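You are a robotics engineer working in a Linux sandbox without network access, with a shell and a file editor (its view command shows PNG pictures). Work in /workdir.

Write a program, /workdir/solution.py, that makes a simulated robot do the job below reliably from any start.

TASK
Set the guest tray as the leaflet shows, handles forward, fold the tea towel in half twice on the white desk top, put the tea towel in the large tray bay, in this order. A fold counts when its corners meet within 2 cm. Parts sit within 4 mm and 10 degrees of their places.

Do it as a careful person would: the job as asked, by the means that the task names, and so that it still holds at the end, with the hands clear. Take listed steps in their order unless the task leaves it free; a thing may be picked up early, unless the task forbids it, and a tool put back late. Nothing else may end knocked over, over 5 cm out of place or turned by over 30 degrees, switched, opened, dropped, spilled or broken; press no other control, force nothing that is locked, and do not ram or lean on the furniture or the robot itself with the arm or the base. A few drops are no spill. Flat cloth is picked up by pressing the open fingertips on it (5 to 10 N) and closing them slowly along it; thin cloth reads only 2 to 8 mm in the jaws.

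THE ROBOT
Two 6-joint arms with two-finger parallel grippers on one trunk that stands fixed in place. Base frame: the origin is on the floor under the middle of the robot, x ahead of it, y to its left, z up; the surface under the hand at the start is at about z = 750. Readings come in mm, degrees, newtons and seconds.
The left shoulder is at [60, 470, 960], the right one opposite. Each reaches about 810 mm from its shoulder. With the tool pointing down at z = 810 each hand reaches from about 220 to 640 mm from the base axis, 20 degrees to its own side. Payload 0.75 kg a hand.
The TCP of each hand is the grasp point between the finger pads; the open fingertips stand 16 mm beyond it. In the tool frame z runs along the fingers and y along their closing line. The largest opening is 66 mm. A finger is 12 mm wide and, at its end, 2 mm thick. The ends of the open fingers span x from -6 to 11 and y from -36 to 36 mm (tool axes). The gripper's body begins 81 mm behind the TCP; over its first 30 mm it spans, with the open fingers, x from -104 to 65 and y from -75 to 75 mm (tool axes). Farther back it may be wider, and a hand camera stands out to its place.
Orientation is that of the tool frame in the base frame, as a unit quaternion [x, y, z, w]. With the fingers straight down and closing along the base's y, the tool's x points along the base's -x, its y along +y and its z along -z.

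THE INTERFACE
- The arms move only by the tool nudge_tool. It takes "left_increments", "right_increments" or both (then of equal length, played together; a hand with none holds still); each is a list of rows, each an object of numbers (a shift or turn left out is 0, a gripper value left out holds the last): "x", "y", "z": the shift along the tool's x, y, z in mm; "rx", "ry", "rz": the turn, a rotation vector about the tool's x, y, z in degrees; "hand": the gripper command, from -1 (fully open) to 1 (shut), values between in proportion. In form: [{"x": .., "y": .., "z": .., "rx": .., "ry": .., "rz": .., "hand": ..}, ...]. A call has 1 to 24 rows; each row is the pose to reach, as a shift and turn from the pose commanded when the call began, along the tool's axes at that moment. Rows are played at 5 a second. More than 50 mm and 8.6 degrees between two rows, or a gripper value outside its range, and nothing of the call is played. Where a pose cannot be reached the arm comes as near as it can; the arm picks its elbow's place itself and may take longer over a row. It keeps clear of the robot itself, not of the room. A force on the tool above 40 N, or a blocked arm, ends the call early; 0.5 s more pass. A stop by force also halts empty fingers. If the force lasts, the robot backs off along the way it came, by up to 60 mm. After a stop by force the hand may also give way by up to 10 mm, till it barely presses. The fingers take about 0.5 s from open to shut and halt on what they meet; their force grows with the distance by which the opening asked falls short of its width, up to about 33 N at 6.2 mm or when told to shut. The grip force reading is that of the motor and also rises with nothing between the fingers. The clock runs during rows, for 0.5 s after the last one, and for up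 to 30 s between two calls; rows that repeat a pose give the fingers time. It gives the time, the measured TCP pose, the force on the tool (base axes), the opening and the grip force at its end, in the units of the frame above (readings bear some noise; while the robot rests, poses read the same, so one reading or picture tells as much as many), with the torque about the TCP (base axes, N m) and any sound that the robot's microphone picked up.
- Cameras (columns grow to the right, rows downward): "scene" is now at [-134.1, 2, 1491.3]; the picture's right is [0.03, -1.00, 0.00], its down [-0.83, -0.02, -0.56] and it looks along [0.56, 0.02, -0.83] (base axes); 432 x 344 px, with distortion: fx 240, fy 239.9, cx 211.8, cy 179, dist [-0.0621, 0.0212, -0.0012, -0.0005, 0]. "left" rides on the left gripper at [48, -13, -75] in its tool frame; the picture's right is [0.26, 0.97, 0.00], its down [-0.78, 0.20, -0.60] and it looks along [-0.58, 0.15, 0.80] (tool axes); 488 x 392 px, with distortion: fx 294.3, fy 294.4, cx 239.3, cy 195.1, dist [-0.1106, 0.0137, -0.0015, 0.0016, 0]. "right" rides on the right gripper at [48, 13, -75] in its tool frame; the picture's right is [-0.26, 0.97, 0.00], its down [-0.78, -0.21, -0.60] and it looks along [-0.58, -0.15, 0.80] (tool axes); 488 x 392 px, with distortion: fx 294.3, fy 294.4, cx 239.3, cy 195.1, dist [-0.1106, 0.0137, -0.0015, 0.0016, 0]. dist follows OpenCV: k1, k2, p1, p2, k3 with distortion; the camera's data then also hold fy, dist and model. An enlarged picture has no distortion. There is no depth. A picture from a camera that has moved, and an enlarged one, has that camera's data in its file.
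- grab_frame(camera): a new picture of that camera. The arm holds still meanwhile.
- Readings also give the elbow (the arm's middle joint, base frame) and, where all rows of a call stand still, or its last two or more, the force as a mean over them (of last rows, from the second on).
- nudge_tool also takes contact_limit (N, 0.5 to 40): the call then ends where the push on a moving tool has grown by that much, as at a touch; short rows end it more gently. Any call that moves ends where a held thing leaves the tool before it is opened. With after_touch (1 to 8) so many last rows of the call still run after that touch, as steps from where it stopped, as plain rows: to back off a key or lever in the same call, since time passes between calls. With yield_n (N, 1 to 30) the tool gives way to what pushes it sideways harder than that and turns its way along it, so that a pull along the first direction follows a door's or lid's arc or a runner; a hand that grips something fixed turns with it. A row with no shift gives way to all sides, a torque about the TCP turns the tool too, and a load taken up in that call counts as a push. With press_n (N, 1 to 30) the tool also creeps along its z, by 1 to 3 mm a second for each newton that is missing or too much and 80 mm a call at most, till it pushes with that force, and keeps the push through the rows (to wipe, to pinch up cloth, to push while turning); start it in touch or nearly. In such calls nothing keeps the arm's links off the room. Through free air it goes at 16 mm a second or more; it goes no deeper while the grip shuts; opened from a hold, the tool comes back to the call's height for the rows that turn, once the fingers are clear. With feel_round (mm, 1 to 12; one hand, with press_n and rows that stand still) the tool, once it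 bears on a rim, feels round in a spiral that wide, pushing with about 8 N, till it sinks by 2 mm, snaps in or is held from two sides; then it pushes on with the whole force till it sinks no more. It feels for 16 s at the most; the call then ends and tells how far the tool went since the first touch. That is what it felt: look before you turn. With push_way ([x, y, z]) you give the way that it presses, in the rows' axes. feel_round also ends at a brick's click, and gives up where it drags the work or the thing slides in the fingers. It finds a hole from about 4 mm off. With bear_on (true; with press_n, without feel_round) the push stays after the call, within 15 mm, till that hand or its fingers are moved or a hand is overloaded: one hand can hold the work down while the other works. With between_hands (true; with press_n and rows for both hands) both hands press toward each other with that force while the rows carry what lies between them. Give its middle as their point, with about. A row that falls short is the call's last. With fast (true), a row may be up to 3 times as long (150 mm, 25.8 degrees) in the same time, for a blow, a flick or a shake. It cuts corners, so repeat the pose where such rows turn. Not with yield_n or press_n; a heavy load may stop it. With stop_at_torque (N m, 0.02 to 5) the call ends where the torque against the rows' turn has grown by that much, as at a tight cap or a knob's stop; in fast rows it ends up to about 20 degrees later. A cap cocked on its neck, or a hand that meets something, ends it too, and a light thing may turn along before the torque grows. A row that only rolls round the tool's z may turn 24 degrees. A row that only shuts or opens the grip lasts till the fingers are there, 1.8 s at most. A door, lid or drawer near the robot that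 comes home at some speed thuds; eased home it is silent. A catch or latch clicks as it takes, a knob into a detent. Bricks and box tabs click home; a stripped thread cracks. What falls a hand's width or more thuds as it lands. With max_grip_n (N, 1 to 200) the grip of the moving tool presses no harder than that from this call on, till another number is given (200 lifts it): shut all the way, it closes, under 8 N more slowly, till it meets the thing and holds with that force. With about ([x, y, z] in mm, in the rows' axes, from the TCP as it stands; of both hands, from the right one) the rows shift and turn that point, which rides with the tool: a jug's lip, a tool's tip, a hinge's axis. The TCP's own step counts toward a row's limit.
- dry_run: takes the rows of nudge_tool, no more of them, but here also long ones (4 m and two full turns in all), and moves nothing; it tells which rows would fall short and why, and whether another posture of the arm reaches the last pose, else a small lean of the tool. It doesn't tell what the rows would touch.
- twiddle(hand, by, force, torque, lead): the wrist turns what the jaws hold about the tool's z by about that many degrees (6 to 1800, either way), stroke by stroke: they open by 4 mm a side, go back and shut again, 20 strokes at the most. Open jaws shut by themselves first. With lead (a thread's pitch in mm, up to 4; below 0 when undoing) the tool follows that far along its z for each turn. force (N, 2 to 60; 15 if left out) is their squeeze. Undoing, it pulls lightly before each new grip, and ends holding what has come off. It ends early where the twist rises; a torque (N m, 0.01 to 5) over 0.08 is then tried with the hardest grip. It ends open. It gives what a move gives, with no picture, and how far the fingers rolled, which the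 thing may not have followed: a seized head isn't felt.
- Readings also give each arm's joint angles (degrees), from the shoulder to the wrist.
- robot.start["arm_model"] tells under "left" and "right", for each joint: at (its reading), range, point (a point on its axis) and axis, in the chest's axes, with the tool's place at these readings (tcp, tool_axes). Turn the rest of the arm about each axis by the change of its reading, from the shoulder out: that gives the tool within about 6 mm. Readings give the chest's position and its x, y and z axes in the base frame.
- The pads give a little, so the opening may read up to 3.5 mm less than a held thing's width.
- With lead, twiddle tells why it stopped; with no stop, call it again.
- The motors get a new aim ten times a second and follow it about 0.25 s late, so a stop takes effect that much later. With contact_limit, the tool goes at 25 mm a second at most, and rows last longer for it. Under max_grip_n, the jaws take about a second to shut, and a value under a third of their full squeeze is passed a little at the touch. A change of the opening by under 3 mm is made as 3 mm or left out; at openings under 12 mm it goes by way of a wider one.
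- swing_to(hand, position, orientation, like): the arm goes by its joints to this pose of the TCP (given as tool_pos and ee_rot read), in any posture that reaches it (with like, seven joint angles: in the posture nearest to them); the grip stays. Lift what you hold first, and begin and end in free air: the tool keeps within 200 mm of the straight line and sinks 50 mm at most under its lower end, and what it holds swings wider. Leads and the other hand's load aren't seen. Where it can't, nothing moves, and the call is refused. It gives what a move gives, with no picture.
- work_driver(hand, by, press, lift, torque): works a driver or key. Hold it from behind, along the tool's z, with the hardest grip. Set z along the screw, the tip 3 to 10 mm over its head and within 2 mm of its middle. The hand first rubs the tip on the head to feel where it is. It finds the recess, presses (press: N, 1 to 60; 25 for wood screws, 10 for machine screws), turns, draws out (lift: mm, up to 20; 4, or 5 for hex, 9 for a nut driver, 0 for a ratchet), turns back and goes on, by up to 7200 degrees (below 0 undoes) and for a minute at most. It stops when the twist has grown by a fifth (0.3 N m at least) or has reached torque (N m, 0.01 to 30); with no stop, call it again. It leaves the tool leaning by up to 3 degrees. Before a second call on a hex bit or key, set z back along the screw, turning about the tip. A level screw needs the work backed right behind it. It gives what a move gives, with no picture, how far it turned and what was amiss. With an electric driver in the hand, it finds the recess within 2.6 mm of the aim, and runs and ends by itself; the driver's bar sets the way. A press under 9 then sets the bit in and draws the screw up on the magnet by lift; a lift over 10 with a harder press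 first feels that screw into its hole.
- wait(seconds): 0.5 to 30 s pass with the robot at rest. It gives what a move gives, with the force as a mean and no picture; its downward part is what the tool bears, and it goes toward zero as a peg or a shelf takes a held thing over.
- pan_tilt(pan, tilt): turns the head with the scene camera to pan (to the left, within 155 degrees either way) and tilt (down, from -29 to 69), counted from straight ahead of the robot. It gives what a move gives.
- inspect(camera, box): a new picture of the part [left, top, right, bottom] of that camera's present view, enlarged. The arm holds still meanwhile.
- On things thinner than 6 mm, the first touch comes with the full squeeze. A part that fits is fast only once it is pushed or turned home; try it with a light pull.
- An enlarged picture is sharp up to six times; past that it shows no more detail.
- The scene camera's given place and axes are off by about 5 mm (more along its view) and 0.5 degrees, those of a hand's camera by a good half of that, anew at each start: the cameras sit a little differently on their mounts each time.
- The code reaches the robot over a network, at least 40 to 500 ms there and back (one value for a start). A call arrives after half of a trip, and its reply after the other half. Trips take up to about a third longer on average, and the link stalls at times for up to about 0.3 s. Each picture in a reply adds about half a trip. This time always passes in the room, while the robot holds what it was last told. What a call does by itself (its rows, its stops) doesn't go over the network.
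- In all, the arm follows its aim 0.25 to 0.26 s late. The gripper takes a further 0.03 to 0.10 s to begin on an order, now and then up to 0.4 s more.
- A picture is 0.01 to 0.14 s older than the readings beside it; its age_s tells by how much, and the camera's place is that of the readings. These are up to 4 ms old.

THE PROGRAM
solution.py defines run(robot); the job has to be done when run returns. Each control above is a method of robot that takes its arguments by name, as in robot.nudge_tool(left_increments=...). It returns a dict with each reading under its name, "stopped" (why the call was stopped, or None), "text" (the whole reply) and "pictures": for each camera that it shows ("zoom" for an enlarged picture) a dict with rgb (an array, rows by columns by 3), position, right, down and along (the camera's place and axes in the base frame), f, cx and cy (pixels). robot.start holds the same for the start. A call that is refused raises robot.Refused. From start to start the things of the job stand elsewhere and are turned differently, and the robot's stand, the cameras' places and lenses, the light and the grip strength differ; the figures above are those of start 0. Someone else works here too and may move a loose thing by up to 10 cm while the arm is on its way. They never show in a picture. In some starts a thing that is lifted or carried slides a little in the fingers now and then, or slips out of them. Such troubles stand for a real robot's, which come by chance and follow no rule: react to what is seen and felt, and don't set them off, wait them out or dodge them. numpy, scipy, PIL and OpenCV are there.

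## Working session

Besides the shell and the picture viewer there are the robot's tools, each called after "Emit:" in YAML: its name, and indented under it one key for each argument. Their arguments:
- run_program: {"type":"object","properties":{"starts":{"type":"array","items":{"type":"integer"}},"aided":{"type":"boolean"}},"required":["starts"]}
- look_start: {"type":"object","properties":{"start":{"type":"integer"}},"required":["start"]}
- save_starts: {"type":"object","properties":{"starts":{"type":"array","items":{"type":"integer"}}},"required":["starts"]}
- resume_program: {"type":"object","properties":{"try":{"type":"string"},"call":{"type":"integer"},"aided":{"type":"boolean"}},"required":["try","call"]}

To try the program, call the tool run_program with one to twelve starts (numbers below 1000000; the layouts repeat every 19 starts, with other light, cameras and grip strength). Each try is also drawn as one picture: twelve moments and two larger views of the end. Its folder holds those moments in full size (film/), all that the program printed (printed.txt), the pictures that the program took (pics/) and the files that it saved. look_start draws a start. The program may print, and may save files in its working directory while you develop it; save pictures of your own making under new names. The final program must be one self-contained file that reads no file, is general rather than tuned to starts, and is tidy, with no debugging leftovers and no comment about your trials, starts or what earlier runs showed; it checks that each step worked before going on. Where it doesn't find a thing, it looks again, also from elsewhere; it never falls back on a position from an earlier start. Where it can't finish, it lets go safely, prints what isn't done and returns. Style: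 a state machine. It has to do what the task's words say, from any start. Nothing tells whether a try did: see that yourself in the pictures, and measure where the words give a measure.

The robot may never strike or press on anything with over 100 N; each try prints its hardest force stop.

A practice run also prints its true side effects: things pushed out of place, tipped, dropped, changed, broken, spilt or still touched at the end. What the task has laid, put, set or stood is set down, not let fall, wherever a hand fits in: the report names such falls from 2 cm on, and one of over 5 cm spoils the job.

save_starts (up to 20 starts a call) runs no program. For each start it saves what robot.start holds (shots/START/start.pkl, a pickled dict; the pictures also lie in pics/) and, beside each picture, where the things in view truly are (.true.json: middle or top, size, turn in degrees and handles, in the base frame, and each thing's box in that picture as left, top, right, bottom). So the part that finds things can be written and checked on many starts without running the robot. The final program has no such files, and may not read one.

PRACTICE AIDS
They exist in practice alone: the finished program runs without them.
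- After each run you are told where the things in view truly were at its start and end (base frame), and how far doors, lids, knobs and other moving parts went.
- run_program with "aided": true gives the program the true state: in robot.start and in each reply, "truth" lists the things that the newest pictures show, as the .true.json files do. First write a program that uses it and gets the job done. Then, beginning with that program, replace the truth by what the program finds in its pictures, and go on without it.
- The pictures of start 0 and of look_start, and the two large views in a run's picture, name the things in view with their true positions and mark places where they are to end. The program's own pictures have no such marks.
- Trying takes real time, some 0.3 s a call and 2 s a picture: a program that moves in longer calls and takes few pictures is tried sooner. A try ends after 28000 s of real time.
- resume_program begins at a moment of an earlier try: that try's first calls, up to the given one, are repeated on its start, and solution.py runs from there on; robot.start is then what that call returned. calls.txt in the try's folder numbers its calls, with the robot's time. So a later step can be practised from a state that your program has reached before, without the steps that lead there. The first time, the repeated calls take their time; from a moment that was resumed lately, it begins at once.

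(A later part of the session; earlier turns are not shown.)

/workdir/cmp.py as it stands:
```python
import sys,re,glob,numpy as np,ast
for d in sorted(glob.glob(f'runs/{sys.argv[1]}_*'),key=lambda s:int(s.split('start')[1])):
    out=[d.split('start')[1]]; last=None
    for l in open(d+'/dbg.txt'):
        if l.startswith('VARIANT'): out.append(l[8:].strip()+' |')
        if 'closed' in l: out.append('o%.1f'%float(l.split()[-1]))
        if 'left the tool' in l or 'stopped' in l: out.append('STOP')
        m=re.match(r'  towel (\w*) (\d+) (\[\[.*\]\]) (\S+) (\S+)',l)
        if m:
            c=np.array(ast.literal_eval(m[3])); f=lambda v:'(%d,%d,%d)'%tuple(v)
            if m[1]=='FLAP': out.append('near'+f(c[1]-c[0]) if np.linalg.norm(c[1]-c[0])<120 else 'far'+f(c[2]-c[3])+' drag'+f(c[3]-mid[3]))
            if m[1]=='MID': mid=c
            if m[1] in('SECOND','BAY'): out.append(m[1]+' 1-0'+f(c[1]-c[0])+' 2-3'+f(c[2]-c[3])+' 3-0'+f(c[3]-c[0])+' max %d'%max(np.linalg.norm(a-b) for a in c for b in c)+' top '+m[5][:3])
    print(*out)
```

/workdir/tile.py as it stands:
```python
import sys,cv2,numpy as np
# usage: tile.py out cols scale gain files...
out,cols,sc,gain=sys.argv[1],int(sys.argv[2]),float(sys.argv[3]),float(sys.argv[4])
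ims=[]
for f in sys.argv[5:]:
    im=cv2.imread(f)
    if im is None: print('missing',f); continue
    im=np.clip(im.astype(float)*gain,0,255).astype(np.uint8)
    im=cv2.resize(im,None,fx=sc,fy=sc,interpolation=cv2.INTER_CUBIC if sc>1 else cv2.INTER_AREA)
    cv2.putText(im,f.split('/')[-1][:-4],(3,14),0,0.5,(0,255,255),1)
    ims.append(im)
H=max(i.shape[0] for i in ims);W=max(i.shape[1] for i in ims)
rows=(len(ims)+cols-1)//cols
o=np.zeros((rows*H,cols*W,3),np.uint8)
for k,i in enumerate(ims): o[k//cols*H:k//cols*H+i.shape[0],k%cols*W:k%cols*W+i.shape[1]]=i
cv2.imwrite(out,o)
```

Emit:
run_program:
  starts: [437,444,449,453,452,446,440,439,448,454,442,451]
  aided: true

```text
start 437: the program ran to its end; ended at 232 s after 125 calls; force stops 0; side effects: none; picture: runs/015_start437/film.png
truly, at the start (base frame, mm): guest tray middle [401.0, 32.0, 760.0], turned -90.0 degrees; red cup holder middle [458.0, -195.0, 776.0], turned -180.0 degrees; small white cup middle [353.0, -282.0, 786.0], turned -87.0 degrees; yellow cup holder middle [294.0, -195.0, 776.0], turned -180.0 degrees; small white cup middle [441.0, -297.0, 786.0], turned -117.0 degrees; green cup holder middle [547.0, -173.0, 776.0], turned 88.0 degrees; small white cup middle [395.0, -429.0, 780.0], turned -55.0 degrees; blue cup holder middle [376.0, -195.0, 776.0], turned -180.0 degrees; small white cup middle [555.0, -249.0, 786.0], turned -85.0 degrees; tea towel middle [478.0, 403.0, 751.0], its own corners [[232.0, 465.0, 752.0], [337.0, 190.0, 751.0], [725.0, 341.0, 754.0], [615.0, 617.0, 752.0]], 99% lying open; white desk top top [507.0, 35.0, 750.0], turned -90.0 degrees; large tray bay top [346.0, 31.0, 755.0], turned -90.0 degrees; cup board middle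 [414.0, -250.0, 753.0], turned -90.0 degrees; tray leaflet middle [699.0, -60.0, 883.0], turned -90.0 degrees
truly, at the end (base frame, mm): guest tray middle [401.0, 32.0, 760.0], turned -90.0 degrees; red cup holder middle [458.0, -195.0, 776.0], turned -180.0 degrees; small white cup middle [353.0, -282.0, 786.0], turned -87.0 degrees; yellow cup holder middle [294.0, -195.0, 776.0], turned -180.0 degrees; small white cup middle [441.0, -297.0, 786.0], turned -117.0 degrees; green cup holder middle [547.0, -173.0, 776.0], turned 88.0 degrees; small white cup middle [395.0, -429.0, 780.0], turned -55.0 degrees; blue cup holder middle [376.0, -195.0, 776.0], turned -180.0 degrees; small white cup middle [555.0, -249.0, 786.0], turned -85.0 degrees; tea towel middle [337.0, 7.0, 771.0], its own corners [[338.0, 129.0, 757.0], [330.0, -59.0, 766.0], [298.0, -11.0, 793.0], [417.0, 79.0, 756.0]], 19% lying open; white desk top top [507.0, 35.0, 750.0], turned -90.0 degrees; large tray bay top [346.0, 31.0, 755.0], turned -90.0 degrees; cup board middle [414.0, -250.0, 753.0], turned -90.0 degrees; tray leaflet middle [699.0, -60.0, 883.0], turned -90.0 degrees
real 1021 cpu 6

start 444: the program ran to its end; ended at 228 s after 127 calls; force stops 0; side effects: none; picture: runs/015_start444/film.png
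truly, at the start (base frame, mm): guest tray middle [400.0, 49.0, 760.0], turned -93.0 degrees; red cup holder middle [450.0, -175.0, 776.0], turned 179.0 degrees; small white cup middle [455.0, -429.0, 780.0], turned 83.0 degrees; yellow cup holder middle [287.0, -172.0, 776.0], turned 179.0 degrees; small white cup middle [458.0, -267.0, 786.0], turned -6.0 degrees; green cup holder middle [643.0, -411.0, 770.0], turned 89.0 degrees; small white cup middle [542.0, -251.0, 786.0], turned 152.0 degrees; blue cup holder middle [365.0, -169.0, 776.0], turned 9.0 degrees; small white cup middle [546.0, -170.0, 786.0], turned -87.0 degrees; tea towel middle [496.0, 405.0, 751.0], its own corners [[340.0, 605.0, 752.0], [253.0, 323.0, 751.0], [653.0, 204.0, 754.0], [735.0, 490.0, 752.0]], 99% lying open; white desk top top [507.0, 34.0, 750.0], turned -90.0 degrees; large tray bay top [346.0, 52.0, 755.0], turned -93.0 degrees; cup board middle [405.0, -229.0, 753.0], turned -91.0 degrees; tray leaflet middle [705.0, -51.0, 883.0], turned -89.0 degrees
truly, at the end (base frame, mm): guest tray middle [400.0, 49.0, 760.0], turned -93.0 degrees; red cup holder middle [450.0, -175.0, 776.0], turned 179.0 degrees; small white cup middle [455.0, -429.0, 780.0], turned 83.0 degrees; yellow cup holder middle [287.0, -172.0, 776.0], turned 179.0 degrees; small white cup middle [458.0, -267.0, 786.0], turned -6.0 degrees; green cup holder middle [643.0, -411.0, 770.0], turned 89.0 degrees; small white cup middle [542.0, -251.0, 786.0], turned 152.0 degrees; blue cup holder middle [365.0, -169.0, 776.0], turned 9.0 degrees; small white cup middle [546.0, -170.0, 786.0], turned -87.0 degrees; tea towel middle [515.0, 504.0, 761.0], its own corners [[579.0, 556.0, 751.0], [556.0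, 540.0, 755.0], [626.0, 572.0, 751.0], [585.0, 560.0, 751.0]], 25% lying open; white desk top top [507.0, 34.0, 750.0], turned -90.0 degrees; large tray bay top [346.0, 52.0, 755.0], turned -93.0 degrees; cup board middle [405.0, -229.0, 753.0], turned -91.0 degrees; tray leaflet middle [705.0, -51.0, 883.0], turned -89.0 degrees
real 881 cpu 6

start 449: the program ran to its end; ended at 228 s after 123 calls; force stops 0; side effects: none; picture: runs/015_start449/film.png
truly, at the start (base frame, mm): guest tray middle [403.0, 24.0, 760.0], turned -91.0 degrees; red cup holder middle [435.0, -192.0, 776.0], turned -179.0 degrees; small white cup middle [292.0, -403.0, 780.0], turned 45.0 degrees; yellow cup holder middle [271.0, -194.0, 776.0], turned -179.0 degrees; small white cup middle [394.0, -293.0, 786.0], turned -80.0 degrees; green cup holder middle [517.0, -191.0, 776.0], turned -179.0 degrees; small white cup middle [459.0, -427.0, 780.0], turned -161.0 degrees; blue cup holder middle [353.0, -193.0, 776.0], turned -179.0 degrees; small white cup middle [497.0, -279.0, 786.0], turned 87.0 degrees; tea towel middle [527.0, 429.0, 751.0], its own corners [[290.0, 517.0, 752.0], [364.0, 232.0, 751.0], [767.0, 341.0, 754.0], [686.0, 628.0, 752.0]], 99% lying open; white desk top top [507.0, 34.0, 750.0], turned -90.0 degrees; large tray bay top [349.0, 24.0, 755.0], turned -91.0 degrees; cup board middle [392.0, -247.0, 753.0], turned -89.0 degrees; tray leaflet middle [705.0, -74.0, 883.0], turned -92.0 degrees
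truly, at the end (base frame, mm): guest tray middle [403.0, 24.0, 760.0], turned -91.0 degrees; red cup holder middle [435.0, -192.0, 776.0], turned -179.0 degrees; small white cup middle [292.0, -403.0, 780.0], turned 45.0 degrees; yellow cup holder middle [271.0, -194.0, 776.0], turned -179.0 degrees; small white cup middle [394.0, -293.0, 786.0], turned -80.0 degrees; green cup holder middle [517.0, -191.0, 776.0], turned -179.0 degrees; small white cup middle [459.0, -427.0, 780.0], turned -161.0 degrees; blue cup holder middle [353.0, -193.0, 776.0], turned -179.0 degrees; small white cup middle [497.0, -279.0, 786.0], turned 87.0 degrees; tea towel middle [483.0, 482.0, 765.0], its own corners [[511.0, 538.0, 751.0], [499.0, 521.0, 751.0], [562.0, 562.0, 759.0], [525.0, 556.0, 751.0]], 19% lying open; white desk top top [507.0, 34.0, 750.0], turned -90.0 degrees; large tray bay top [349.0, 24.0, 755.0], turned -91.0 degrees; cup board middle [392.0, -247.0, 753.0], turned -89.0 degrees; tray leaflet middle [705.0, -74.0, 883.0], turned -92.0 degrees
real 884 cpu 6

start 453: the program crashed; ended at 236 s after 127 calls; force stops 0; side effects: none; picture: runs/015_start453/film.png
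truly, at the start (base frame, mm): guest tray middle [394.0, 37.0, 760.0], turned -90.0 degrees; red cup holder middle [450.0, -182.0, 776.0], turned -178.0 degrees; small white cup middle [364.0, -291.0, 786.0], turned 1.0 degrees; yellow cup holder middle [286.0, -187.0, 776.0], turned -178.0 degrees; small white cup middle [495.0, -402.0, 780.0], turned -77.0 degrees; green cup holder middle [532.0, -180.0, 776.0], turned -178.0 degrees; small white cup middle [453.0, -287.0, 786.0], turned -88.0 degrees; blue cup holder middle [368.0, -185.0, 776.0], turned -178.0 degrees; small white cup middle [546.0, -315.0, 786.0], turned 8.0 degrees; tea towel middle [457.0, 408.0, 751.0], its own corners [[224.0, 506.0, 752.0], [286.0, 218.0, 751.0], [693.0, 310.0, 754.0], [625.0, 599.0, 752.0]], 99% lying open; white desk top top [507.0, 34.0, 750.0], turned -90.0 degrees; large tray bay top [339.0, 37.0, 755.0], turned -90.0 degrees; cup board middle [407.0, -238.0, 753.0], turned -88.0 degrees; tray leaflet middle [693.0, -42.0, 883.0], turned -88.0 degrees
truly, at the end (base frame, mm): guest tray middle [394.0, 37.0, 760.0], turned -90.0 degrees; red cup holder middle [450.0, -182.0, 776.0], turned -178.0 degrees; small white cup middle [364.0, -291.0, 786.0], turned 1.0 degrees; yellow cup holder middle [286.0, -187.0, 776.0], turned -178.0 degrees; small white cup middle [495.0, -402.0, 780.0], turned -77.0 degrees; green cup holder middle [532.0, -180.0, 776.0], turned -178.0 degrees; small white cup middle [453.0, -287.0, 786.0], turned -88.0 degrees; blue cup holder middle [368.0, -185.0, 776.0], turned -178.0 degrees; small white cup middle [546.0, -315.0, 786.0], turned 8.0 degrees; tea towel middle [382.0, -20.0, 770.0], its own corners [[314.0, -69.0, 756.0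], [324.0, -75.0, 758.0], [385.0, -18.0, 756.0], [333.0, -60.0, 756.0]], 16% lying open; white desk top top [507.0, 34.0, 750.0], turned -90.0 degrees; large tray bay top [339.0, 37.0, 755.0], turned -90.0 degrees; cup board middle [407.0, -238.0, 753.0], turned -88.0 degrees; tray leaflet middle [693.0, -42.0, 883.0], turned -88.0 degrees
real 1011 cpu 6
Traceback (most recent call last):
  File "solution.py", line 836, in run
    try: main(Rec(robot))
         ~~~~^^^^^^^^^^^^
  File "solution.py", line 948, in main
    lay(C,bay+90*way,way,yaw,45,195,TRAY_FLOOR+12,box); back_off(C,20,way); c=away(C,'BAY',box=box)
                                                                              ~~~~^^^^^^^^^^^^^^^^^
  File "solution.py", line 850, in away
    L=C.arms['left']; C.park(L); return snap(C,tag,**k)
                      ~~~~~~^^^
  File "solution.py", line 690, in park
    self.travel(arm, tool_pose(np.array([300, 540 * outward, DESK + 260]), 10 * outward, 0))
    ~~~~~~~~~~~^^^^^^^^^^^^^^^^^^^^^^^^^^^^^^^^^^^^^^^^^^^^^^^^^^^^^^^^^^^^^^^^^^^^^^^^^^^^^
  File "solution.py", line 734, in travel
    arm.swing(max(rated, key=lambda pair: pair[0])[1])
    ~~~~~~~~~^^^^^^^^^^^^^^^^^^^^^^^^^^^^^^^^^^^^^^^^^
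  File "solution.py", line 211, in swing
    stopped = self.play(self.paced(
  File "solution.py", line 192, in play
    stopped = self.send(rows, **options)
  File "solution.py", line 175, in send
    reply = self.robot.nudge_tool(**{self.side + "_increments": rows}, **options)
  File "solution.py", line 820, in f
    r = getattr(s.r, n)(**k); LOG.append((n, k, r))
Refused: row 1 steps farther than a row can; nothing moved

start 452: the program ran to its end; ended at 289 s after 125 calls; force stops 0; side effects: none; picture: runs/015_start452/film.png
truly, at the start (base frame, mm): guest tray middle [403.0, 18.0, 760.0], turned -89.0 degrees; red cup holder middle [458.0, -195.0, 776.0], turned -180.0 degrees; small white cup middle [485.0, -422.0, 780.0], turned -79.0 degrees; yellow cup holder middle [294.0, -195.0, 776.0], turned -180.0 degrees; small white cup middle [355.0, -329.0, 786.0], turned 89.0 degrees; green cup holder middle [540.0, -195.0, 776.0], turned -180.0 degrees; small white cup middle [458.0, -300.0, 786.0], turned -90.0 degrees; blue cup holder middle [376.0, -195.0, 776.0], turned -180.0 degrees; small white cup middle [540.0, -300.0, 786.0], turned -90.0 degrees; tea towel middle [546.0, 355.0, 751.0], its own corners [[322.0, 473.0, 752.0], [359.0, 180.0, 751.0], [772.0, 237.0, 754.0], [729.0, 532.0, 752.0]], 99% lying open; white desk top top [507.0, 35.0, 750.0], turned -90.0 degrees; large tray bay top [348.0, 17.0, 755.0], turned -89.0 degrees; cup board middle [414.0, -250.0, 753.0], turned -90.0 degrees; tray leaflet middle [703.0, -63.0, 883.0], turned -90.0 degrees
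truly, at the end (base frame, mm): guest tray middle [403.0, 18.0, 760.0], turned -89.0 degrees; red cup holder middle [458.0, -195.0, 776.0], turned -180.0 degrees; small white cup middle [485.0, -422.0, 780.0], turned -79.0 degrees; yellow cup holder middle [294.0, -195.0, 776.0], turned -180.0 degrees; small white cup middle [355.0, -329.0, 786.0], turned 89.0 degrees; green cup holder middle [540.0, -195.0, 776.0], turned -180.0 degrees; small white cup middle [458.0, -300.0, 786.0], turned -90.0 degrees; blue cup holder middle [376.0, -195.0, 776.0], turned -180.0 degrees; small white cup middle [540.0, -300.0, 786.0], turned -90.0 degrees; tea towel middle [344.0, 22.0, 766.0], its own corners [[291.0, -99.0, 756.0], [273.0, -72.0, 773.0], [288.0, -60.0, 756.0], [286.0, -72.0, 760.0]], 25% lying open; white desk top top [507.0, 35.0, 750.0], turned -90.0 degrees; large tray bay top [348.0, 17.0, 755.0], turned -89.0 degrees; cup board middle [414.0, -250.0, 753.0], turned -90.0 degrees
real 1151 cpu 6

start 446: the program ran to its end; ended at 253 s after 131 calls; force stops 0; side effects: none; picture: runs/015_start446/film.png
truly, at the start (base frame, mm): guest tray middle [370.0, -31.0, 760.0], turned -87.0 degrees; red cup holder middle [408.0, -245.0, 776.0], turned 180.0 degrees; small white cup middle [266.0, -355.0, 786.0], turned -90.0 degrees; yellow cup holder middle [244.0, -245.0, 776.0], turned 180.0 degrees; small white cup middle [468.0, -463.0, 780.0], turned 154.0 degrees; green cup holder middle [490.0, -245.0, 776.0], turned 180.0 degrees; small white cup middle [351.0, -343.0, 786.0], turned 120.0 degrees; blue cup holder middle [326.0, -245.0, 776.0], turned 180.0 degrees; small white cup middle [490.0, -350.0, 786.0], turned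 -90.0 degrees; tea towel middle [444.0, 373.0, 751.0], its own corners [[221.0, 493.0, 752.0], [256.0, 200.0, 751.0], [670.0, 253.0, 754.0], [629.0, 548.0, 752.0]], 99% lying open; white desk top top [457.0, -16.0, 750.0], turned -90.0 degrees; large tray bay top [316.0, -33.0, 755.0], turned -87.0 degrees; cup board middle [364.0, -300.0, 753.0], turned -90.0 degrees; tray leaflet middle [659.0, -105.0, 883.0], turned -90.0 degrees
truly, at the end (base frame, mm): guest tray middle [370.0, -31.0, 760.0], turned -87.0 degrees; red cup holder middle [408.0, -245.0, 776.0], turned 180.0 degrees; small white cup middle [266.0, -355.0, 786.0], turned -90.0 degrees; yellow cup holder middle [244.0, -245.0, 776.0], turned 180.0 degrees; small white cup middle [468.0, -463.0, 780.0], turned 154.0 degrees; green cup holder middle [490.0, -245.0, 776.0], turned 180.0 degrees; small white cup middle [351.0, -343.0, 786.0], turned 120.0 degrees; blue cup holder middle [326.0, -245.0, 776.0], turned 180.0 degrees; small white cup middle [490.0, -350.0, 786.0], turned -90.0 degrees; tea towel middle [329.0, -62.0, 771.0], its own corners [[364.0, -115.0, 756.0], [270.0, -118.0, 762.0], [265.0, -111.0, 756.0], [359.0, -43.0, 756.0]], 22% lying open; white desk top top [457.0, -16.0, 750.0], turned -90.0 degrees; large tray bay top [316.0, -33.0, 755.0], turned -87.0 degrees; cup board middle [364.0, -300.0, 753.0], turned -90.0 degrees; tray leaflet middle [659.0, -105.0, 883.0], turned -90.0 degrees
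real 1130 cpu 6

start 440: the program ran to its end; ended at 242 s after 128 calls; force stops 0; side effects: none; picture: runs/015_start440/film.png
truly, at the start (base frame, mm): guest tray middle [401.0, 16.0, 760.0], turned -89.0 degrees; red cup holder middle [472.0, -419.0, 770.0], turned -106.0 degrees; small white cup middle [294.0, -300.0, 786.0], turned -90.0 degrees; yellow cup holder middle [294.0, -195.0, 776.0], turned 180.0 degrees; small white cup middle [460.0, -302.0, 786.0], turned -69.0 degrees; green cup holder middle [478.0, -196.0, 776.0], turned 119.0 degrees; small white cup middle [674.0, -350.0, 780.0], turned 1.0 degrees; blue cup holder middle [376.0, -195.0, 776.0], turned 180.0 degrees; small white cup middle [540.0, -300.0, 786.0], turned -90.0 degrees; tea towel middle [502.0, 405.0, 751.0], its own corners [[327.0, 587.0, 752.0], [270.0, 297.0, 751.0], [680.0, 222.0, 754.0], [732.0, 515.0, 752.0]], 99% lying open; white desk top top [507.0, 34.0, 750.0], turned -90.0 degrees; large tray bay top [346.0, 15.0, 755.0], turned -89.0 degrees; cup board middle [414.0, -250.0, 753.0], turned -90.0 degrees
truly, at the end (base frame, mm): guest tray middle [401.0, 16.0, 760.0], turned -89.0 degrees; red cup holder middle [472.0, -419.0, 770.0], turned -106.0 degrees; small white cup middle [294.0, -300.0, 786.0], turned -90.0 degrees; yellow cup holder middle [294.0, -195.0, 776.0], turned 180.0 degrees; small white cup middle [460.0, -302.0, 786.0], turned -69.0 degrees; green cup holder middle [478.0, -196.0, 776.0], turned 119.0 degrees; small white cup middle [674.0, -350.0, 780.0], turned 1.0 degrees; blue cup holder middle [376.0, -195.0, 776.0], turned 180.0 degrees; small white cup middle [540.0, -300.0, 786.0], turned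 -90.0 degrees; tea towel middle [536.0, 431.0, 766.0], its own corners [[536.0, 430.0, 751.0], [545.0, 473.0, 756.0], [598.0, 469.0, 760.0], [622.0, 447.0, 751.0]], 21% lying open; white desk top top [507.0, 34.0, 750.0], turned -90.0 degrees; large tray bay top [346.0, 15.0, 755.0], turned -89.0 degrees; cup board middle [414.0, -250.0, 753.0], turned -90.0 degrees
real 888 cpu 6

start 439: the program crashed; ended at 212 s after 111 calls; force stops 0; side effects: none; picture: runs/015_start439/film.png
truly, at the start (base frame, mm): guest tray middle [408.0, 26.0, 760.0], turned -93.0 degrees; red cup holder middle [467.0, -189.0, 776.0], turned -179.0 degrees; small white cup middle [305.0, -298.0, 786.0], turned -89.0 degrees; yellow cup holder middle [303.0, -193.0, 776.0], turned -179.0 degrees; small white cup middle [296.0, -388.0, 780.0], turned -143.0 degrees; green cup holder middle [467.0, -397.0, 770.0], turned -1.0 degrees; small white cup middle [583.0, -402.0, 780.0], turned 150.0 degrees; blue cup holder middle [385.0, -191.0, 776.0], turned -179.0 degrees; small white cup middle [386.0, -290.0, 786.0], turned -3.0 degrees; tea towel middle [519.0, 411.0, 751.0], its own corners [[313.0, 558.0, 752.0], [311.0, 263.0, 751.0], [728.0, 264.0, 754.0], [725.0, 561.0, 752.0]], 99% lying open; white desk top top [507.0, 34.0, 750.0], turned -90.0 degrees; large tray bay top [353.0, 29.0, 755.0], turned -93.0 degrees; cup board middle [424.0, -245.0, 753.0], turned -89.0 degrees; tray leaflet middle [699.0, -60.0, 883.0], turned -90.0 degrees
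truly, at the end (base frame, mm): guest tray middle [408.0, 26.0, 760.0], turned -93.0 degrees; red cup holder middle [467.0, -189.0, 776.0], turned -179.0 degrees; small white cup middle [305.0, -298.0, 786.0], turned -89.0 degrees; yellow cup holder middle [303.0, -193.0, 776.0], turned -179.0 degrees; small white cup middle [296.0, -388.0, 780.0], turned -143.0 degrees; green cup holder middle [467.0, -397.0, 770.0], turned -1.0 degrees; small white cup middle [583.0, -402.0, 780.0], turned 150.0 degrees; blue cup holder middle [385.0, -191.0, 776.0], turned -179.0 degrees; small white cup middle [386.0, -290.0, 786.0], turned -3.0 degrees; tea towel middle [485.0, 456.0, 762.0], its own corners [[426.0, 473.0, 751.0], [548.0, 488.0, 758.0], [552.0, 502.0, 774.0], [643.0, 448.0, 754.0]], 22% lying open; white desk top top [507.0, 34.0, 750.0], turned -90.0 degrees; large tray bay top [353.0, 29.0, 755.0], turned -93.0 degrees; cup board middle [424.0, -245.0, 753.0], turned -89.0 degrees; tray leaflet middle [699.0, -60.0, 883.0], turned -90.0 degrees
real 817 cpu 6
Traceback (most recent call last):
  File "solution.py", line 836, in run
    try: main(Rec(robot))
         ~~~~^^^^^^^^^^^^
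  File "solution.py", line 945, in main
    pinch(C,end+(8-w2/2)*u,yaw,36,z=DESK+6); g=tips(L); carry(L,[tips_pose(L,g+UP*110+60*u,yaw),tips_pose(L,g+120*u+UP*235,yaw)]); snap(C,'lifted',BOX)
    ~~~~~^^^^^^^^^^^^^^^^^^^^^^^^^^^^^^^^^^
  File "solution.py", line 866, in pinch
    C.travel(L,raised(T,45)); L.jaws(w,w); C.photo(L); L.line(raised(T,8)); L.line(raised(T,1.5),6); L.settle(apply(T,TIPS)+UP*1.5,TIPS,1.5,1)
                                                                            ~~~~~~^^^^^^^^^^^^^^^^^
  File "solution.py", line 229, in line
    return self.follow(lambda t: pose(start[:3, 3] + t * (goal - start)[:3, 3], start[:3, :3] @ turn(t * swivel)),
           ~~~~~~~~~~~^^^^^^^^^^^^^^^^^^^^^^^^^^^^^^^^^^^^^^^^^^^^^^^^^^^^^^^^^^^^^^^^^^^^^^^^^^^^^^^^^^^^^^^^^^^^
  File "solution.py", line 224, in follow
    return self.play(self.paced(lambda t: joints_at(t) + (1 - t) ** 2 * lag, speed), **options)
           ~~~~~~~~~^^^^^^^^^^^^^^^^^^^^^^^^^^^^^^^^^^^^^^^^^^^^^^^^^^^^^^^^^^^^^^^^^^^^^^^^^^^
  File "solution.py", line 192, in play
    stopped = self.send(rows, **options)
  File "solution.py", line 175, in send
    reply = self.robot.nudge_tool(**{self.side + "_increments": rows}, **options)
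  File "solution.py", line 820, in f
    r = getattr(s.r, n)(**k); LOG.append((n, k, r))
Refused: row 1 steps farther than a row can; nothing moved

start 448: the program ran to its end; ended at 260 s after 127 calls; force stops 0; side effects: none; picture: runs/015_start448/film.png
truly, at the start (base frame, mm): guest tray middle [399.0, 32.0, 760.0], turned -87.0 degrees; red cup holder middle [445.0, -179.0, 776.0], turned 179.0 degrees; small white cup middle [317.0, -272.0, 786.0], turned -57.0 degrees; yellow cup holder middle [281.0, -178.0, 776.0], turned 179.0 degrees; small white cup middle [348.0, -384.0, 780.0], turned 157.0 degrees; green cup holder middle [523.0, -247.0, 776.0], turned 7.0 degrees; small white cup middle [444.0, -284.0, 786.0], turned -91.0 degrees; blue cup holder middle [363.0, -179.0, 776.0], turned 179.0 degrees; small white cup middle [526.0, -342.0, 783.0], turned 169.0 degrees; tea towel middle [525.0, 413.0, 751.0], its own corners [[300.0, 528.0, 752.0], [340.0, 236.0, 751.0], [753.0, 298.0, 754.0], [707.0, 591.0, 752.0]], 99% lying open; white desk top top [507.0, 34.0, 750.0], turned -90.0 degrees; large tray bay top [345.0, 29.0, 755.0], turned -87.0 degrees; cup board middle [401.0, -234.0, 753.0], turned -91.0 degrees; tray leaflet middle [702.0, -35.0, 883.0], turned -88.0 degrees
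truly, at the end (base frame, mm): guest tray middle [399.0, 32.0, 760.0], turned -87.0 degrees; red cup holder middle [445.0, -179.0, 776.0], turned 179.0 degrees; small white cup middle [317.0, -272.0, 786.0], turned -57.0 degrees; yellow cup holder middle [281.0, -178.0, 776.0], turned 179.0 degrees; small white cup middle [348.0, -384.0, 780.0], turned 157.0 degrees; green cup holder middle [523.0, -247.0, 776.0], turned 7.0 degrees; small white cup middle [444.0, -284.0, 786.0], turned -91.0 degrees; blue cup holder middle [363.0, -179.0, 776.0], turned 179.0 degrees; small white cup middle [526.0, -342.0, 783.0], turned 169.0 degrees; tea towel middle [481.0, 460.0, 759.0], its own corners [[534.0, 529.0, 752.0], [519.0, 510.0, 751.0], [554.0, 540.0, 757.0], [540.0, 527.0, 752.0]], 19% lying open; white desk top top [507.0, 34.0, 750.0], turned -90.0 degrees; large tray bay top [345.0, 29.0, 755.0], turned -87.0 degrees; cup board middle [401.0, -234.0, 753.0], turned -91.0 degrees; tray leaflet middle [702.0, -35.0, 883.0], turned -88.0 degrees
real 864 cpu 6

start 454: the program ran to its end; ended at 229 s after 128 calls; force stops 0; side effects: none; picture: runs/015_start454/film.png
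truly, at the start (base frame, mm): guest tray middle [405.0, 37.0, 760.0], turned -94.0 degrees; red cup holder middle [441.0, -184.0, 776.0], turned -178.0 degrees; small white cup middle [385.0, -290.0, 786.0], turned -7.0 degrees; yellow cup holder middle [277.0, -191.0, 776.0], turned -178.0 degrees; small white cup middle [396.0, -394.0, 780.0], turned -8.0 degrees; green cup holder middle [523.0, -180.0, 776.0], turned -178.0 degrees; small white cup middle [481.0, -280.0, 786.0], turned -4.0 degrees; blue cup holder middle [359.0, -188.0, 776.0], turned -178.0 degrees; small white cup middle [672.0, -338.0, 780.0], turned -37.0 degrees; tea towel middle [497.0, 448.0, 751.0], its own corners [[296.0, 602.0, 752.0], [284.0, 307.0, 751.0], [701.0, 294.0, 754.0], [708.0, 591.0, 752.0]], 99% lying open; white desk top top [507.0, 34.0, 750.0], turned -90.0 degrees; large tray bay top [350.0, 41.0, 755.0], turned -94.0 degrees; cup board middle [399.0, -241.0, 753.0], turned -88.0 degrees
truly, at the end (base frame, mm): guest tray middle [405.0, 37.0, 760.0], turned -94.0 degrees; red cup holder middle [441.0, -184.0, 776.0], turned -178.0 degrees; small white cup middle [385.0, -290.0, 786.0], turned -7.0 degrees; yellow cup holder middle [277.0, -191.0, 776.0], turned -178.0 degrees; small white cup middle [396.0, -394.0, 780.0], turned -8.0 degrees; green cup holder middle [523.0, -180.0, 776.0], turned -178.0 degrees; small white cup middle [481.0, -280.0, 786.0], turned -4.0 degrees; blue cup holder middle [359.0, -188.0, 776.0], turned -178.0 degrees; small white cup middle [672.0, -338.0, 780.0], turned -37.0 degrees; tea towel middle [557.0, 442.0, 765.0], its own corners [[490.0, 433.0, 751.0], [577.0, 482.0, 758.0], [625.0, 497.0, 758.0], [656.0, 485.0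, 752.0]], 21% lying open; white desk top top [507.0, 34.0, 750.0], turned -90.0 degrees; large tray bay top [350.0, 41.0, 755.0], turned -94.0 degrees; cup board middle [399.0, -241.0, 753.0], turned -88.0 degrees
real 803 cpu 6

start 442: the program crashed; ended at 237 s after 128 calls; force stops 0; side effects: none; picture: runs/015_start442/film.png
truly, at the start (base frame, mm): guest tray middle [409.0, 30.0, 760.0], turned -94.0 degrees; red cup holder middle [458.0, -195.0, 776.0], turned -180.0 degrees; small white cup middle [396.0, -416.0, 780.0], turned 88.0 degrees; yellow cup holder middle [294.0, -195.0, 776.0], turned -180.0 degrees; small white cup middle [377.0, -239.0, 786.0], turned -73.0 degrees; green cup holder middle [540.0, -195.0, 776.0], turned -180.0 degrees; small white cup middle [539.0, -286.0, 786.0], turned -11.0 degrees; blue cup holder middle [487.0, -429.0, 770.0], turned -19.0 degrees; small white cup middle [675.0, -388.0, 780.0], turned 112.0 degrees; tea towel middle [488.0, 351.0, 751.0], its own corners [[265.0, 469.0, 752.0], [300.0, 178.0, 756.0], [714.0, 232.0, 754.0], [672.0, 526.0, 752.0]], 99% lying open; white desk top top [507.0, 35.0, 750.0], turned -90.0 degrees; large tray bay top [355.0, 34.0, 755.0], turned -94.0 degrees; cup board middle [414.0, -250.0, 753.0], turned -90.0 degrees; tray leaflet middle [699.0, -60.0, 883.0], turned -90.0 degrees
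truly, at the end (base frame, mm): guest tray middle [417.0, 36.0, 760.0], turned -97.0 degrees; red cup holder middle [458.0, -195.0, 776.0], turned -180.0 degrees; small white cup middle [396.0, -416.0, 780.0], turned 88.0 degrees; yellow cup holder middle [294.0, -195.0, 776.0], turned -180.0 degrees; small white cup middle [377.0, -239.0, 786.0], turned -73.0 degrees; green cup holder middle [540.0, -195.0, 776.0], turned -180.0 degrees; small white cup middle [539.0, -286.0, 786.0], turned -11.0 degrees; blue cup holder middle [487.0, -429.0, 770.0], turned -19.0 degrees; small white cup middle [675.0, -388.0, 780.0], turned 112.0 degrees; tea towel middle [376.0, -64.0, 775.0], its own corners [[407.0, 52.0, 758.0], [327.0, -66.0, 757.0], [324.0, -42.0, 762.0], [380.0, 94.0, 756.0]], 22% lying open; white desk top top [507.0, 35.0, 750.0], turned -90.0 degrees; large tray bay top [363.0, 42.0, 755.0], turned -97.0 degrees; cup board middle [414.0, -250.0, 753.0], turned -90.0 degrees; tray leaflet middle [699.0, -60.0, 883.0], turned -90.0 degrees
real 1038 cpu 6
Traceback (most recent call last):
  File "solution.py", line 836, in run
    try: main(Rec(robot))
         ~~~~^^^^^^^^^^^^
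  File "solution.py", line 948, in main
    lay(C,bay+90*way,way,yaw,45,195,TRAY_FLOOR+12,box); back_off(C,20,way); c=away(C,'BAY',box=box)
                                                                              ~~~~^^^^^^^^^^^^^^^^^
  File "solution.py", line 850, in away
    L=C.arms['left']; C.park(L); return snap(C,tag,**k)
                      ~~~~~~^^^
  File "solution.py", line 690, in park
    self.travel(arm, tool_pose(np.array([300, 540 * outward, DESK + 260]), 10 * outward, 0))
    ~~~~~~~~~~~^^^^^^^^^^^^^^^^^^^^^^^^^^^^^^^^^^^^^^^^^^^^^^^^^^^^^^^^^^^^^^^^^^^^^^^^^^^^^
  File "solution.py", line 734, in travel
    arm.swing(max(rated, key=lambda pair: pair[0])[1])
    ~~~~~~~~~^^^^^^^^^^^^^^^^^^^^^^^^^^^^^^^^^^^^^^^^^
  File "solution.py", line 211, in swing
    stopped = self.play(self.paced(
  File "solution.py", line 192, in play
    stopped = self.send(rows, **options)
  File "solution.py", line 175, in send
    reply = self.robot.nudge_tool(**{self.side + "_increments": rows}, **options)
  File "solution.py", line 820, in f
    r = getattr(s.r, n)(**k); LOG.append((n, k, r))
Refused: row 1 steps farther than a row can; nothing moved

start 451: the program ran to its end; ended at 220 s after 127 calls; force stops 0; side effects: none; picture: runs/015_start451/film.png
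truly, at the start (base frame, mm): guest tray middle [405.0, 44.0, 760.0], turned -86.0 degrees; red cup holder middle [446.0, -180.0, 776.0], turned -177.0 degrees; small white cup middle [288.0, -294.0, 786.0], turned -87.0 degrees; yellow cup holder middle [343.0, -186.0, 776.0], turned -99.0 degrees; small white cup middle [455.0, -279.0, 786.0], turned 162.0 degrees; green cup holder middle [528.0, -176.0, 776.0], turned -177.0 degrees; small white cup middle [708.0, -313.0, 780.0], turned -93.0 degrees; blue cup holder middle [361.0, -444.0, 770.0], turned 46.0 degrees; small white cup middle [544.0, -401.0, 780.0], turned -147.0 degrees; tea towel middle [484.0, 404.0, 751.0], its own corners [[312.0, 589.0, 752.0], [251.0, 301.0, 751.0], [659.0, 218.0, 754.0], [716.0, 510.0, 752.0]], 99% lying open; white desk top top [507.0, 34.0, 750.0], turned -90.0 degrees; large tray bay top [350.0, 40.0, 755.0], turned -86.0 degrees; cup board middle [405.0, -237.0, 753.0], turned -87.0 degrees; tray leaflet middle [704.0, -42.0, 883.0], turned -91.0 degrees
truly, at the end (base frame, mm): guest tray middle [405.0, 44.0, 760.0], turned -86.0 degrees; red cup holder middle [446.0, -180.0, 776.0], turned -177.0 degrees; small white cup middle [288.0, -294.0, 786.0], turned -87.0 degrees; yellow cup holder middle [343.0, -186.0, 776.0], turned -99.0 degrees; small white cup middle [455.0, -279.0, 786.0], turned 162.0 degrees; green cup holder middle [528.0, -176.0, 776.0], turned -177.0 degrees; small white cup middle [708.0, -313.0, 780.0], turned -93.0 degrees; blue cup holder middle [361.0, -444.0, 770.0], turned 46.0 degrees; small white cup middle [544.0, -401.0, 780.0], turned -147.0 degrees; tea towel middle [511.0, 481.0, 761.0], its own corners [[598.0, 527.0,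 759.0], [581.0, 534.0, 751.0], [568.0, 464.0, 761.0], [587.0, 525.0, 759.0]], 17% lying open; white desk top top [507.0, 34.0, 750.0], turned -90.0 degrees; large tray bay top [350.0, 40.0, 755.0], turned -86.0 degrees; cup board middle [405.0, -237.0, 753.0], turned -87.0 degrees
real 816 cpu 6
```

```bash
cd /workdir && python3 cmp.py 015; grep -h '   left' runs/015_*/dbg.txt | cut -c1-40 | tr '\n' ';'; grep -v learn runs/015_start448/dbg.txt | sed 's/\]\] .*near/ near/' | cut -c1-125 | tail -22;  ls runs/015_start448/pics/*.png | xargs -n1 basename | sed -n '16,70p' | tr '\n' ' '
```

```text
437 0 3 140 -12 0 24 4 24 45 | o2.8 o2.0 STOP far(-105,-231,2) drag(0,0,0) o2.5 near(9,-21,7) o2.5 SECOND 1-0(83,35,7) 2-3(-114,-85,3) 3-0(134,34,1) max 142 top 789 o2.5 BAY 1-0(-8,-188,9) 2-3(-119,-90,37) 3-0(79,-50,-1) max 188 top 822
439 100 3 140 -22 0 26 0 32 45 | o2.2 o2.2 far(-13,-15,12) drag(23,32,0) o2.2 near(8,-21,7) o2.2 SECOND 1-0(122,15,7) 2-3(-91,54,20) 3-0(217,-25,3) max 218 top 792
440 100 3 140 -12 1 26 4 24 45 | o2.4 o1.5 far(-26,-34,4) drag(34,20,-1) o2.2 near(8,-5,13) o2.2 SECOND 1-0(9,43,5) 2-3(-24,22,9) 3-0(86,17,0) max 87 top 807 o0.0 BAY 1-0(9,43,5) 2-3(-24,22,9) 3-0(86,17,0) max 87 top 807
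442 0 3 150 -22 1 24 2 24 45 | o1.5 o1.9 far(2,-17,12) drag(3,7,0) o2.2 near(7,-5,10) o2.9 SECOND 1-0(-15,7,0) 2-3(-3,5,9) 3-0(4,18,0) max 24 top 784 o1.9
444 0 3 140 -18 1 24 4 32 45 | o1.9 o1.9 far(-14,2,5) drag(32,24,0) o2.3 near(-5,-6,13) o2.9 SECOND 1-0(-23,-16,4) 2-3(41,12,0) 3-0(6,4,0) max 77 top 788 o0.0 BAY 1-0(-23,-16,4) 2-3(41,12,0) 3-0(6,4,0) max 77 top 788
446 0 5 150 -18 1 22 0 44 20 | o1.8 o1.4 STOP far(-109,-188,1) drag(-1,0,0) o1.8 near(-1,-14,11) o2.5 SECOND 1-0(-26,-6,0) 2-3(9,13,-2) 3-0(0,8,2) max 44 top 788 o2.3 BAY 1-0(-94,-3,6) 2-3(-94,-68,0) 3-0(-5,72,0) max 116 top 805
448 0 2 130 -12 1 24 8 44 45 | o2.1 o2.1 far(-10,6,11) drag(20,29,0) o1.9 near(4,-15,13) o4.4 SECOND 1-0(-15,-19,-1) 2-3(14,13,5) 3-0(6,-2,0) max 46 top 777 o0.0 BAY 1-0(-15,-19,-1) 2-3(14,13,5) 3-0(6,-2,0) max 46 top 777
449 60 3 130 -12 0 24 0 44 45 | o1.8 o1.8 far(-14,-9,11) drag(23,32,0) o1.6 near(11,-13,9) o3.0 SECOND 1-0(-12,-17,0) 2-3(37,6,8) 3-0(14,18,0) max 75 top 800 o0.0 BAY 1-0(-12,-17,0) 2-3(37,6,8) 3-0(14,18,0) max 75 top 800
451 60 5 140 -15 1 24 2 32 45 | o2.0 o2.2 far(-22,-51,12) drag(38,27,-1) o2.0 near(4,-6,10) o2.5 SECOND 1-0(-17,7,-8) 2-3(-19,-61,2) 3-0(-11,-2,0) max 71 top 791 o0.0 BAY 1-0(-17,7,-8) 2-3(-19,-61,2) 3-0(-11,-2,0) max 71 top 791
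452 0 5 150 -12 0 22 4 32 20 | o2.4 o1.6 far(-1,-15,13) drag(22,22,0) o1.6 near(7,-5,13) o6.0 SECOND 1-0(-35,4,-3) 2-3(-9,-2,16) 3-0(-6,0,2) max 35 top 777 o3.2 BAY 1-0(-18,27,17) 2-3(2,12,-4) 3-0(-5,27,4) max 39 top 786
453 60 3 130 -18 1 24 0 24 20 | o2.1 o1.8 far(-14,-50,9) drag(30,35,0) o2.1 near(6,-11,9) o2.6 SECOND 1-0(-9,-5,6) 2-3(4,-46,18) 3-0(2,-12,0) max 61 top 781 o3.4
454 60 2 140 -18 0 24 2 32 45 | o2.2 o1.8 far(-12,-10,9) drag(34,25,0) o2.3 near(1,-16,10) o6.8 SECOND 1-0(87,49,7) 2-3(-31,12,6) 3-0(166,52,1) max 173 top 812 o0.0 BAY 1-0(87,49,7) 2-3(-31,12,6) 3-0(166,52,1) max 173 top 812
   left [-18.    6.3 752.2] 16.265860478;   left [  7.    2.1 752.2] 0.4855458300;   left [  1.8   0.5 752.2] -1.874465562;   left [  0.5 -12.5 753.5] 7.2632447405;   left [  7.   15.  752.2] -13.58013238;   left [-18.8  34.2 752.2] 8.5344863567;   left [  2.    9.4 752.2] 2.1029393753;   left [  2.8  23.3 752.2] 8.7029405606;   left [ -0.2   3.7 752.2] -7.711164357;   left [  9.2  -3.8 752.2] 2.9872399896;   left [ -7.8   5.2 752.2] 4.6072861008;   left [ -2.8   0.7 752.2] -1.251407806;    led [283.2 527.6 762.5] None open 11.8
    led [280.5 527.5 792.2] None open 11.8
  towel FLAP 84 [[294, 525, 751], [298, 510, 764], [700, 560, 760], [709, 552, 752 near [  4. -15.  13.] far [-9.  8.  8.]
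    closed 91 g [509.1 467.4 753. ] yaw -86 off [ 2.2 -0.6 -0. ] open 4.4
  towel  93 [[312, 524, 751], [316, 509, 764], [687, 553, 764], [699, 546, 751 near [  4. -15.  13.] far [-12.   7.  13.]
    led [557.8 472.2 982.3] None open 4.2
    led [567.2 469.6 973. ] None open 4.2
  towel hang 96 [[552, 526, 769], [535, 511, 777], [600, 521, 785], [564, 525, 769 near [-17. -15.   8.] far [36. -4. 16.]
    led [449.8 461.7 839.8] None open 4.2
  towel  98 [[534, 529, 752], [519, 510, 751], [555, 540, 758], [540, 527, 751 near [-15. -19.  -1.] far [15. 13.  7.]
    led [430.  462.  884.8] None open 20.2
  towel SECOND 105 [[534, 529, 752], [519, 510, 751], [554, 540, 757], [540, 527, 752 near [-15. -19.  -1.] far [14. 13.  5.]
    closed 112 g [345.4 456.8 756. ] yaw -86 off [-8.5  1.6 -6.1] open 0.0
    led [456.1 468.7 979.4] None open 0.0
  towel lifted 115 [[534, 529, 752], [519, 510, 751], [554, 540, 757], [540, 527, 752 near [-15. -19.  -1.] far [14. 13.  5.]
    led [400.9 198.5 999.9] None open 0.0
    led [357.2 -54.6 988.2] None open 0.0
  towel hang 118 [[534, 529, 752], [519, 510, 751], [554, 540, 757], [540, 527, 752 near [-15. -19.  -1.] far [14. 13.  5.]
    led [339.9 124.1 767.2] None open 0.0
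  towel  120 [[534, 529, 752], [519, 510, 751], [554, 540, 757], [540, 527, 752 near [-15. -19.  -1.] far [14. 13.  5.]
    led [338.6 143.6 813.1] None open 19.9
  towel BAY 127 [[534, 529, 752], [519, 510, 751], [554, 540, 757], [540, 527, 752 near [-15. -19.  -1.] far [14. 13.  5.]
042_left.png 049_left.png 050_zoom.png 054_left.png 059_left.png 061_zoom.png 065_left.png 073_left.png 074_zoom.png 077_zoom.png 078_left.png 082_left.png 085_zoom.png 089_left.png 095_left.png 096_zoom.png 098_zoom.png 099_left.png 104_left.png 106_zoom.png 110_left.png 116_left.png 117_zoom.png 120_zoom.png 123_zoom.png 124_left.png 128_left.png 131_zoom.png 134_left.png 140_left.png 142_zoom.png 146_zoom.png 148_zoom.png 149_left.png 154_left.png 156_zoom.png 
```

```bash
cd /workdir && python3 - <<'E'
import pickle,numpy as np
np.set_printoptions(precision=1,suppress=True,linewidth=200)
for n,idx in ((448,(97,)),(453,(-3,-2,-1)),(439,(-4,-2,-1))):
    L=pickle.load(open(f'runs/015_start{n}/log.pkl','rb'))
    for i in idx:
        name,k,r=L[i]
        if name!='nudge_tool': print(n,i,name); continue
        print(n,i,len(k['left_increments']),np.array(list(k['left_increments'][-1].values())),r['left_tool_pos'],r['left_joint angles'],r['text'][:330].replace('\n',' | '))
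E
p=runs/015_start448/pics; python3 tile.py v/a.png 5 0.8 1.3 $(ls $p/*zoom.png | sed -n '4,5p;7p;9,10p;13,14p;15,18p') runs/015_start437/pics/$(ls runs/015_start437/pics | grep zoom.png | sed -n 5p)  runs/015_start442/pics/$(ls runs/015_start442/pics | grep zoom.png | sed -n 5p) runs/015_start444/pics/$(ls runs/015_start444/pics | grep zoom.png | sed -n 5p) runs/015_start446/pics/$(ls runs/015_start446/pics | grep zoom.png | sed -n 5p)
```

```text
448 97 23 [  -4.2 -275.3  127.9  -24.2   -2.1   -0.1] [444.8, 457.9, 852.9] [4.9, 5.3, 0.0, 138.1, -90.2, 5.9, 7.1] clock: 199.1 | left_tool_pos: [444.8, 457.9, 852.9] | left_ee_rot: [0.647, 0.694, 0.236, 0.212] | left_wrist_force: [0.0, 1.5, 0.3] | left_moment: [0.02, 0.0, 0.0] | left_opening: 4.2 | left_finger_force: 2.7 | left_joint angles: [4.9, 5.3, 0.0, 138.1, -90.2, 5.9, 7.1] | left_elbow: [146.9, 463.0, 1252.8] | left hand out of reach, approached as f
453 -3 5 [ -2.9 -10.2 -18.   -0.8   0.   -0.6] [370.5, -9.4, 1024.5] [52.6, 35.2, 0.0, 46.9, 13.0, 83.0, 56.1] clock: 231.6 | left_tool_pos: [370.5, -9.4, 1024.5] | left_ee_rot: [-0.029, 0.985, -0.171, -0.016] | left_wrist_force: [-6.7, 23.4, -20.2] | left_moment: [-0.91, 0.05, -0.01] | left_opening: 19.8 | left_finger_force: 0.0 | left_joint angles: [52.6, 35.2, 0.0, 46.9, 13.0, 83.0, 56.1] | left_elbow: [194.1, 294.1, 1171.1] | right_tool_pos: [348.9, -
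453 -2 grab_frame
453 -1 13 [ -99.7  275.8 -129.8  -11.3   -6.3   -3. ] [441.6, 263.2, 1050.4] [23.6, 8.1, 0.0, 82.7, 10.8, 80.3, 26.7] clock: 235.4 | left_tool_pos: [441.6, 263.2, 1050.4] | left_ee_rot: [-0.036, 0.992, -0.117, 0.031] | left_wrist_force: [5.5, -2.2, 2.3] | left_moment: [0.01, 0.13, 0.03] | left_opening: 19.8 | left_finger_force: 0.0 | left_joint angles: [23.6, 8.1, 0.0, 82.7, 10.8, 80.3, 26.7] | left_elbow: [153.0, 428.9, 1249.1] | right_tool_pos: [336.2, -111.9,
439 -4 2 [-0.1] [321.2, 468.2, 979.8] [-13.8, -17.1, 0.0, 125.5, -160.4, -72.6, -175.3] clock: 208.8 | left_tool_pos: [321.2, 468.2, 979.8] | left_ee_rot: [-0.211, 0.964, -0.163, 0.004] | left_wrist_force: [-0.3, 0.4, -0.6] | left_mean force: [-0.75, 0.51, -0.59] | left_moment: [-0.05, -0.03, -0.01] | left_opening: 36.1 | left_finger_force: 0.2 | left_joint angles: [-13.8, -17.1, 0.0, 125.5, -160.4, -72.6, -175.3] | left_elbow: [30.
439 -2 21 [-40.9  46.1 192.9 -16.   15.6 116.9] [321.8, 467.0, 979.7] [-13.3, -17.1, 0.0, 125.5, -160.7, -72.4, -175.2] clock: 210.1 | left_tool_pos: [321.8, 467.0, 979.7] | left_ee_rot: [-0.206, 0.965, -0.159, 0.005] | left_wrist_force: [-1.5, -0.2, -0.2] | left_moment: [-0.05, 0.03, -0.05] | left_opening: 36.1 | left_finger_force: 0.1 | left_joint angles: [-13.3, -17.1, 0.0, 125.5, -160.7, -72.4, -175.2] | left_elbow: [30.1, 462.8, 1264.0] | left hand out of rea
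439 -1 18 [-20.1  24.8  99.3  -7.7   7.9  58.1] [323.3, 464.3, 978.5] [-12.3, -16.8, 0.0, 125.5, -161.0, -71.8, -175.2] clock: 211.2 | left_tool_pos: [323.3, 464.3, 978.5] | left_ee_rot: [-0.199, 0.967, -0.157, 0.006] | left_wrist_force: [-1.5, -0.1, 0.3] | left_moment: [-0.01, 0.05, 0.05] | left_opening: 36.1 | left_finger_force: 0.1 | left_joint angles: [-12.3, -16.8, 0.0, 125.5, -161.0, -71.8, -175.2] | left_elbow: [31.2, 464.1, 1264.1] | left hand out of reach
```

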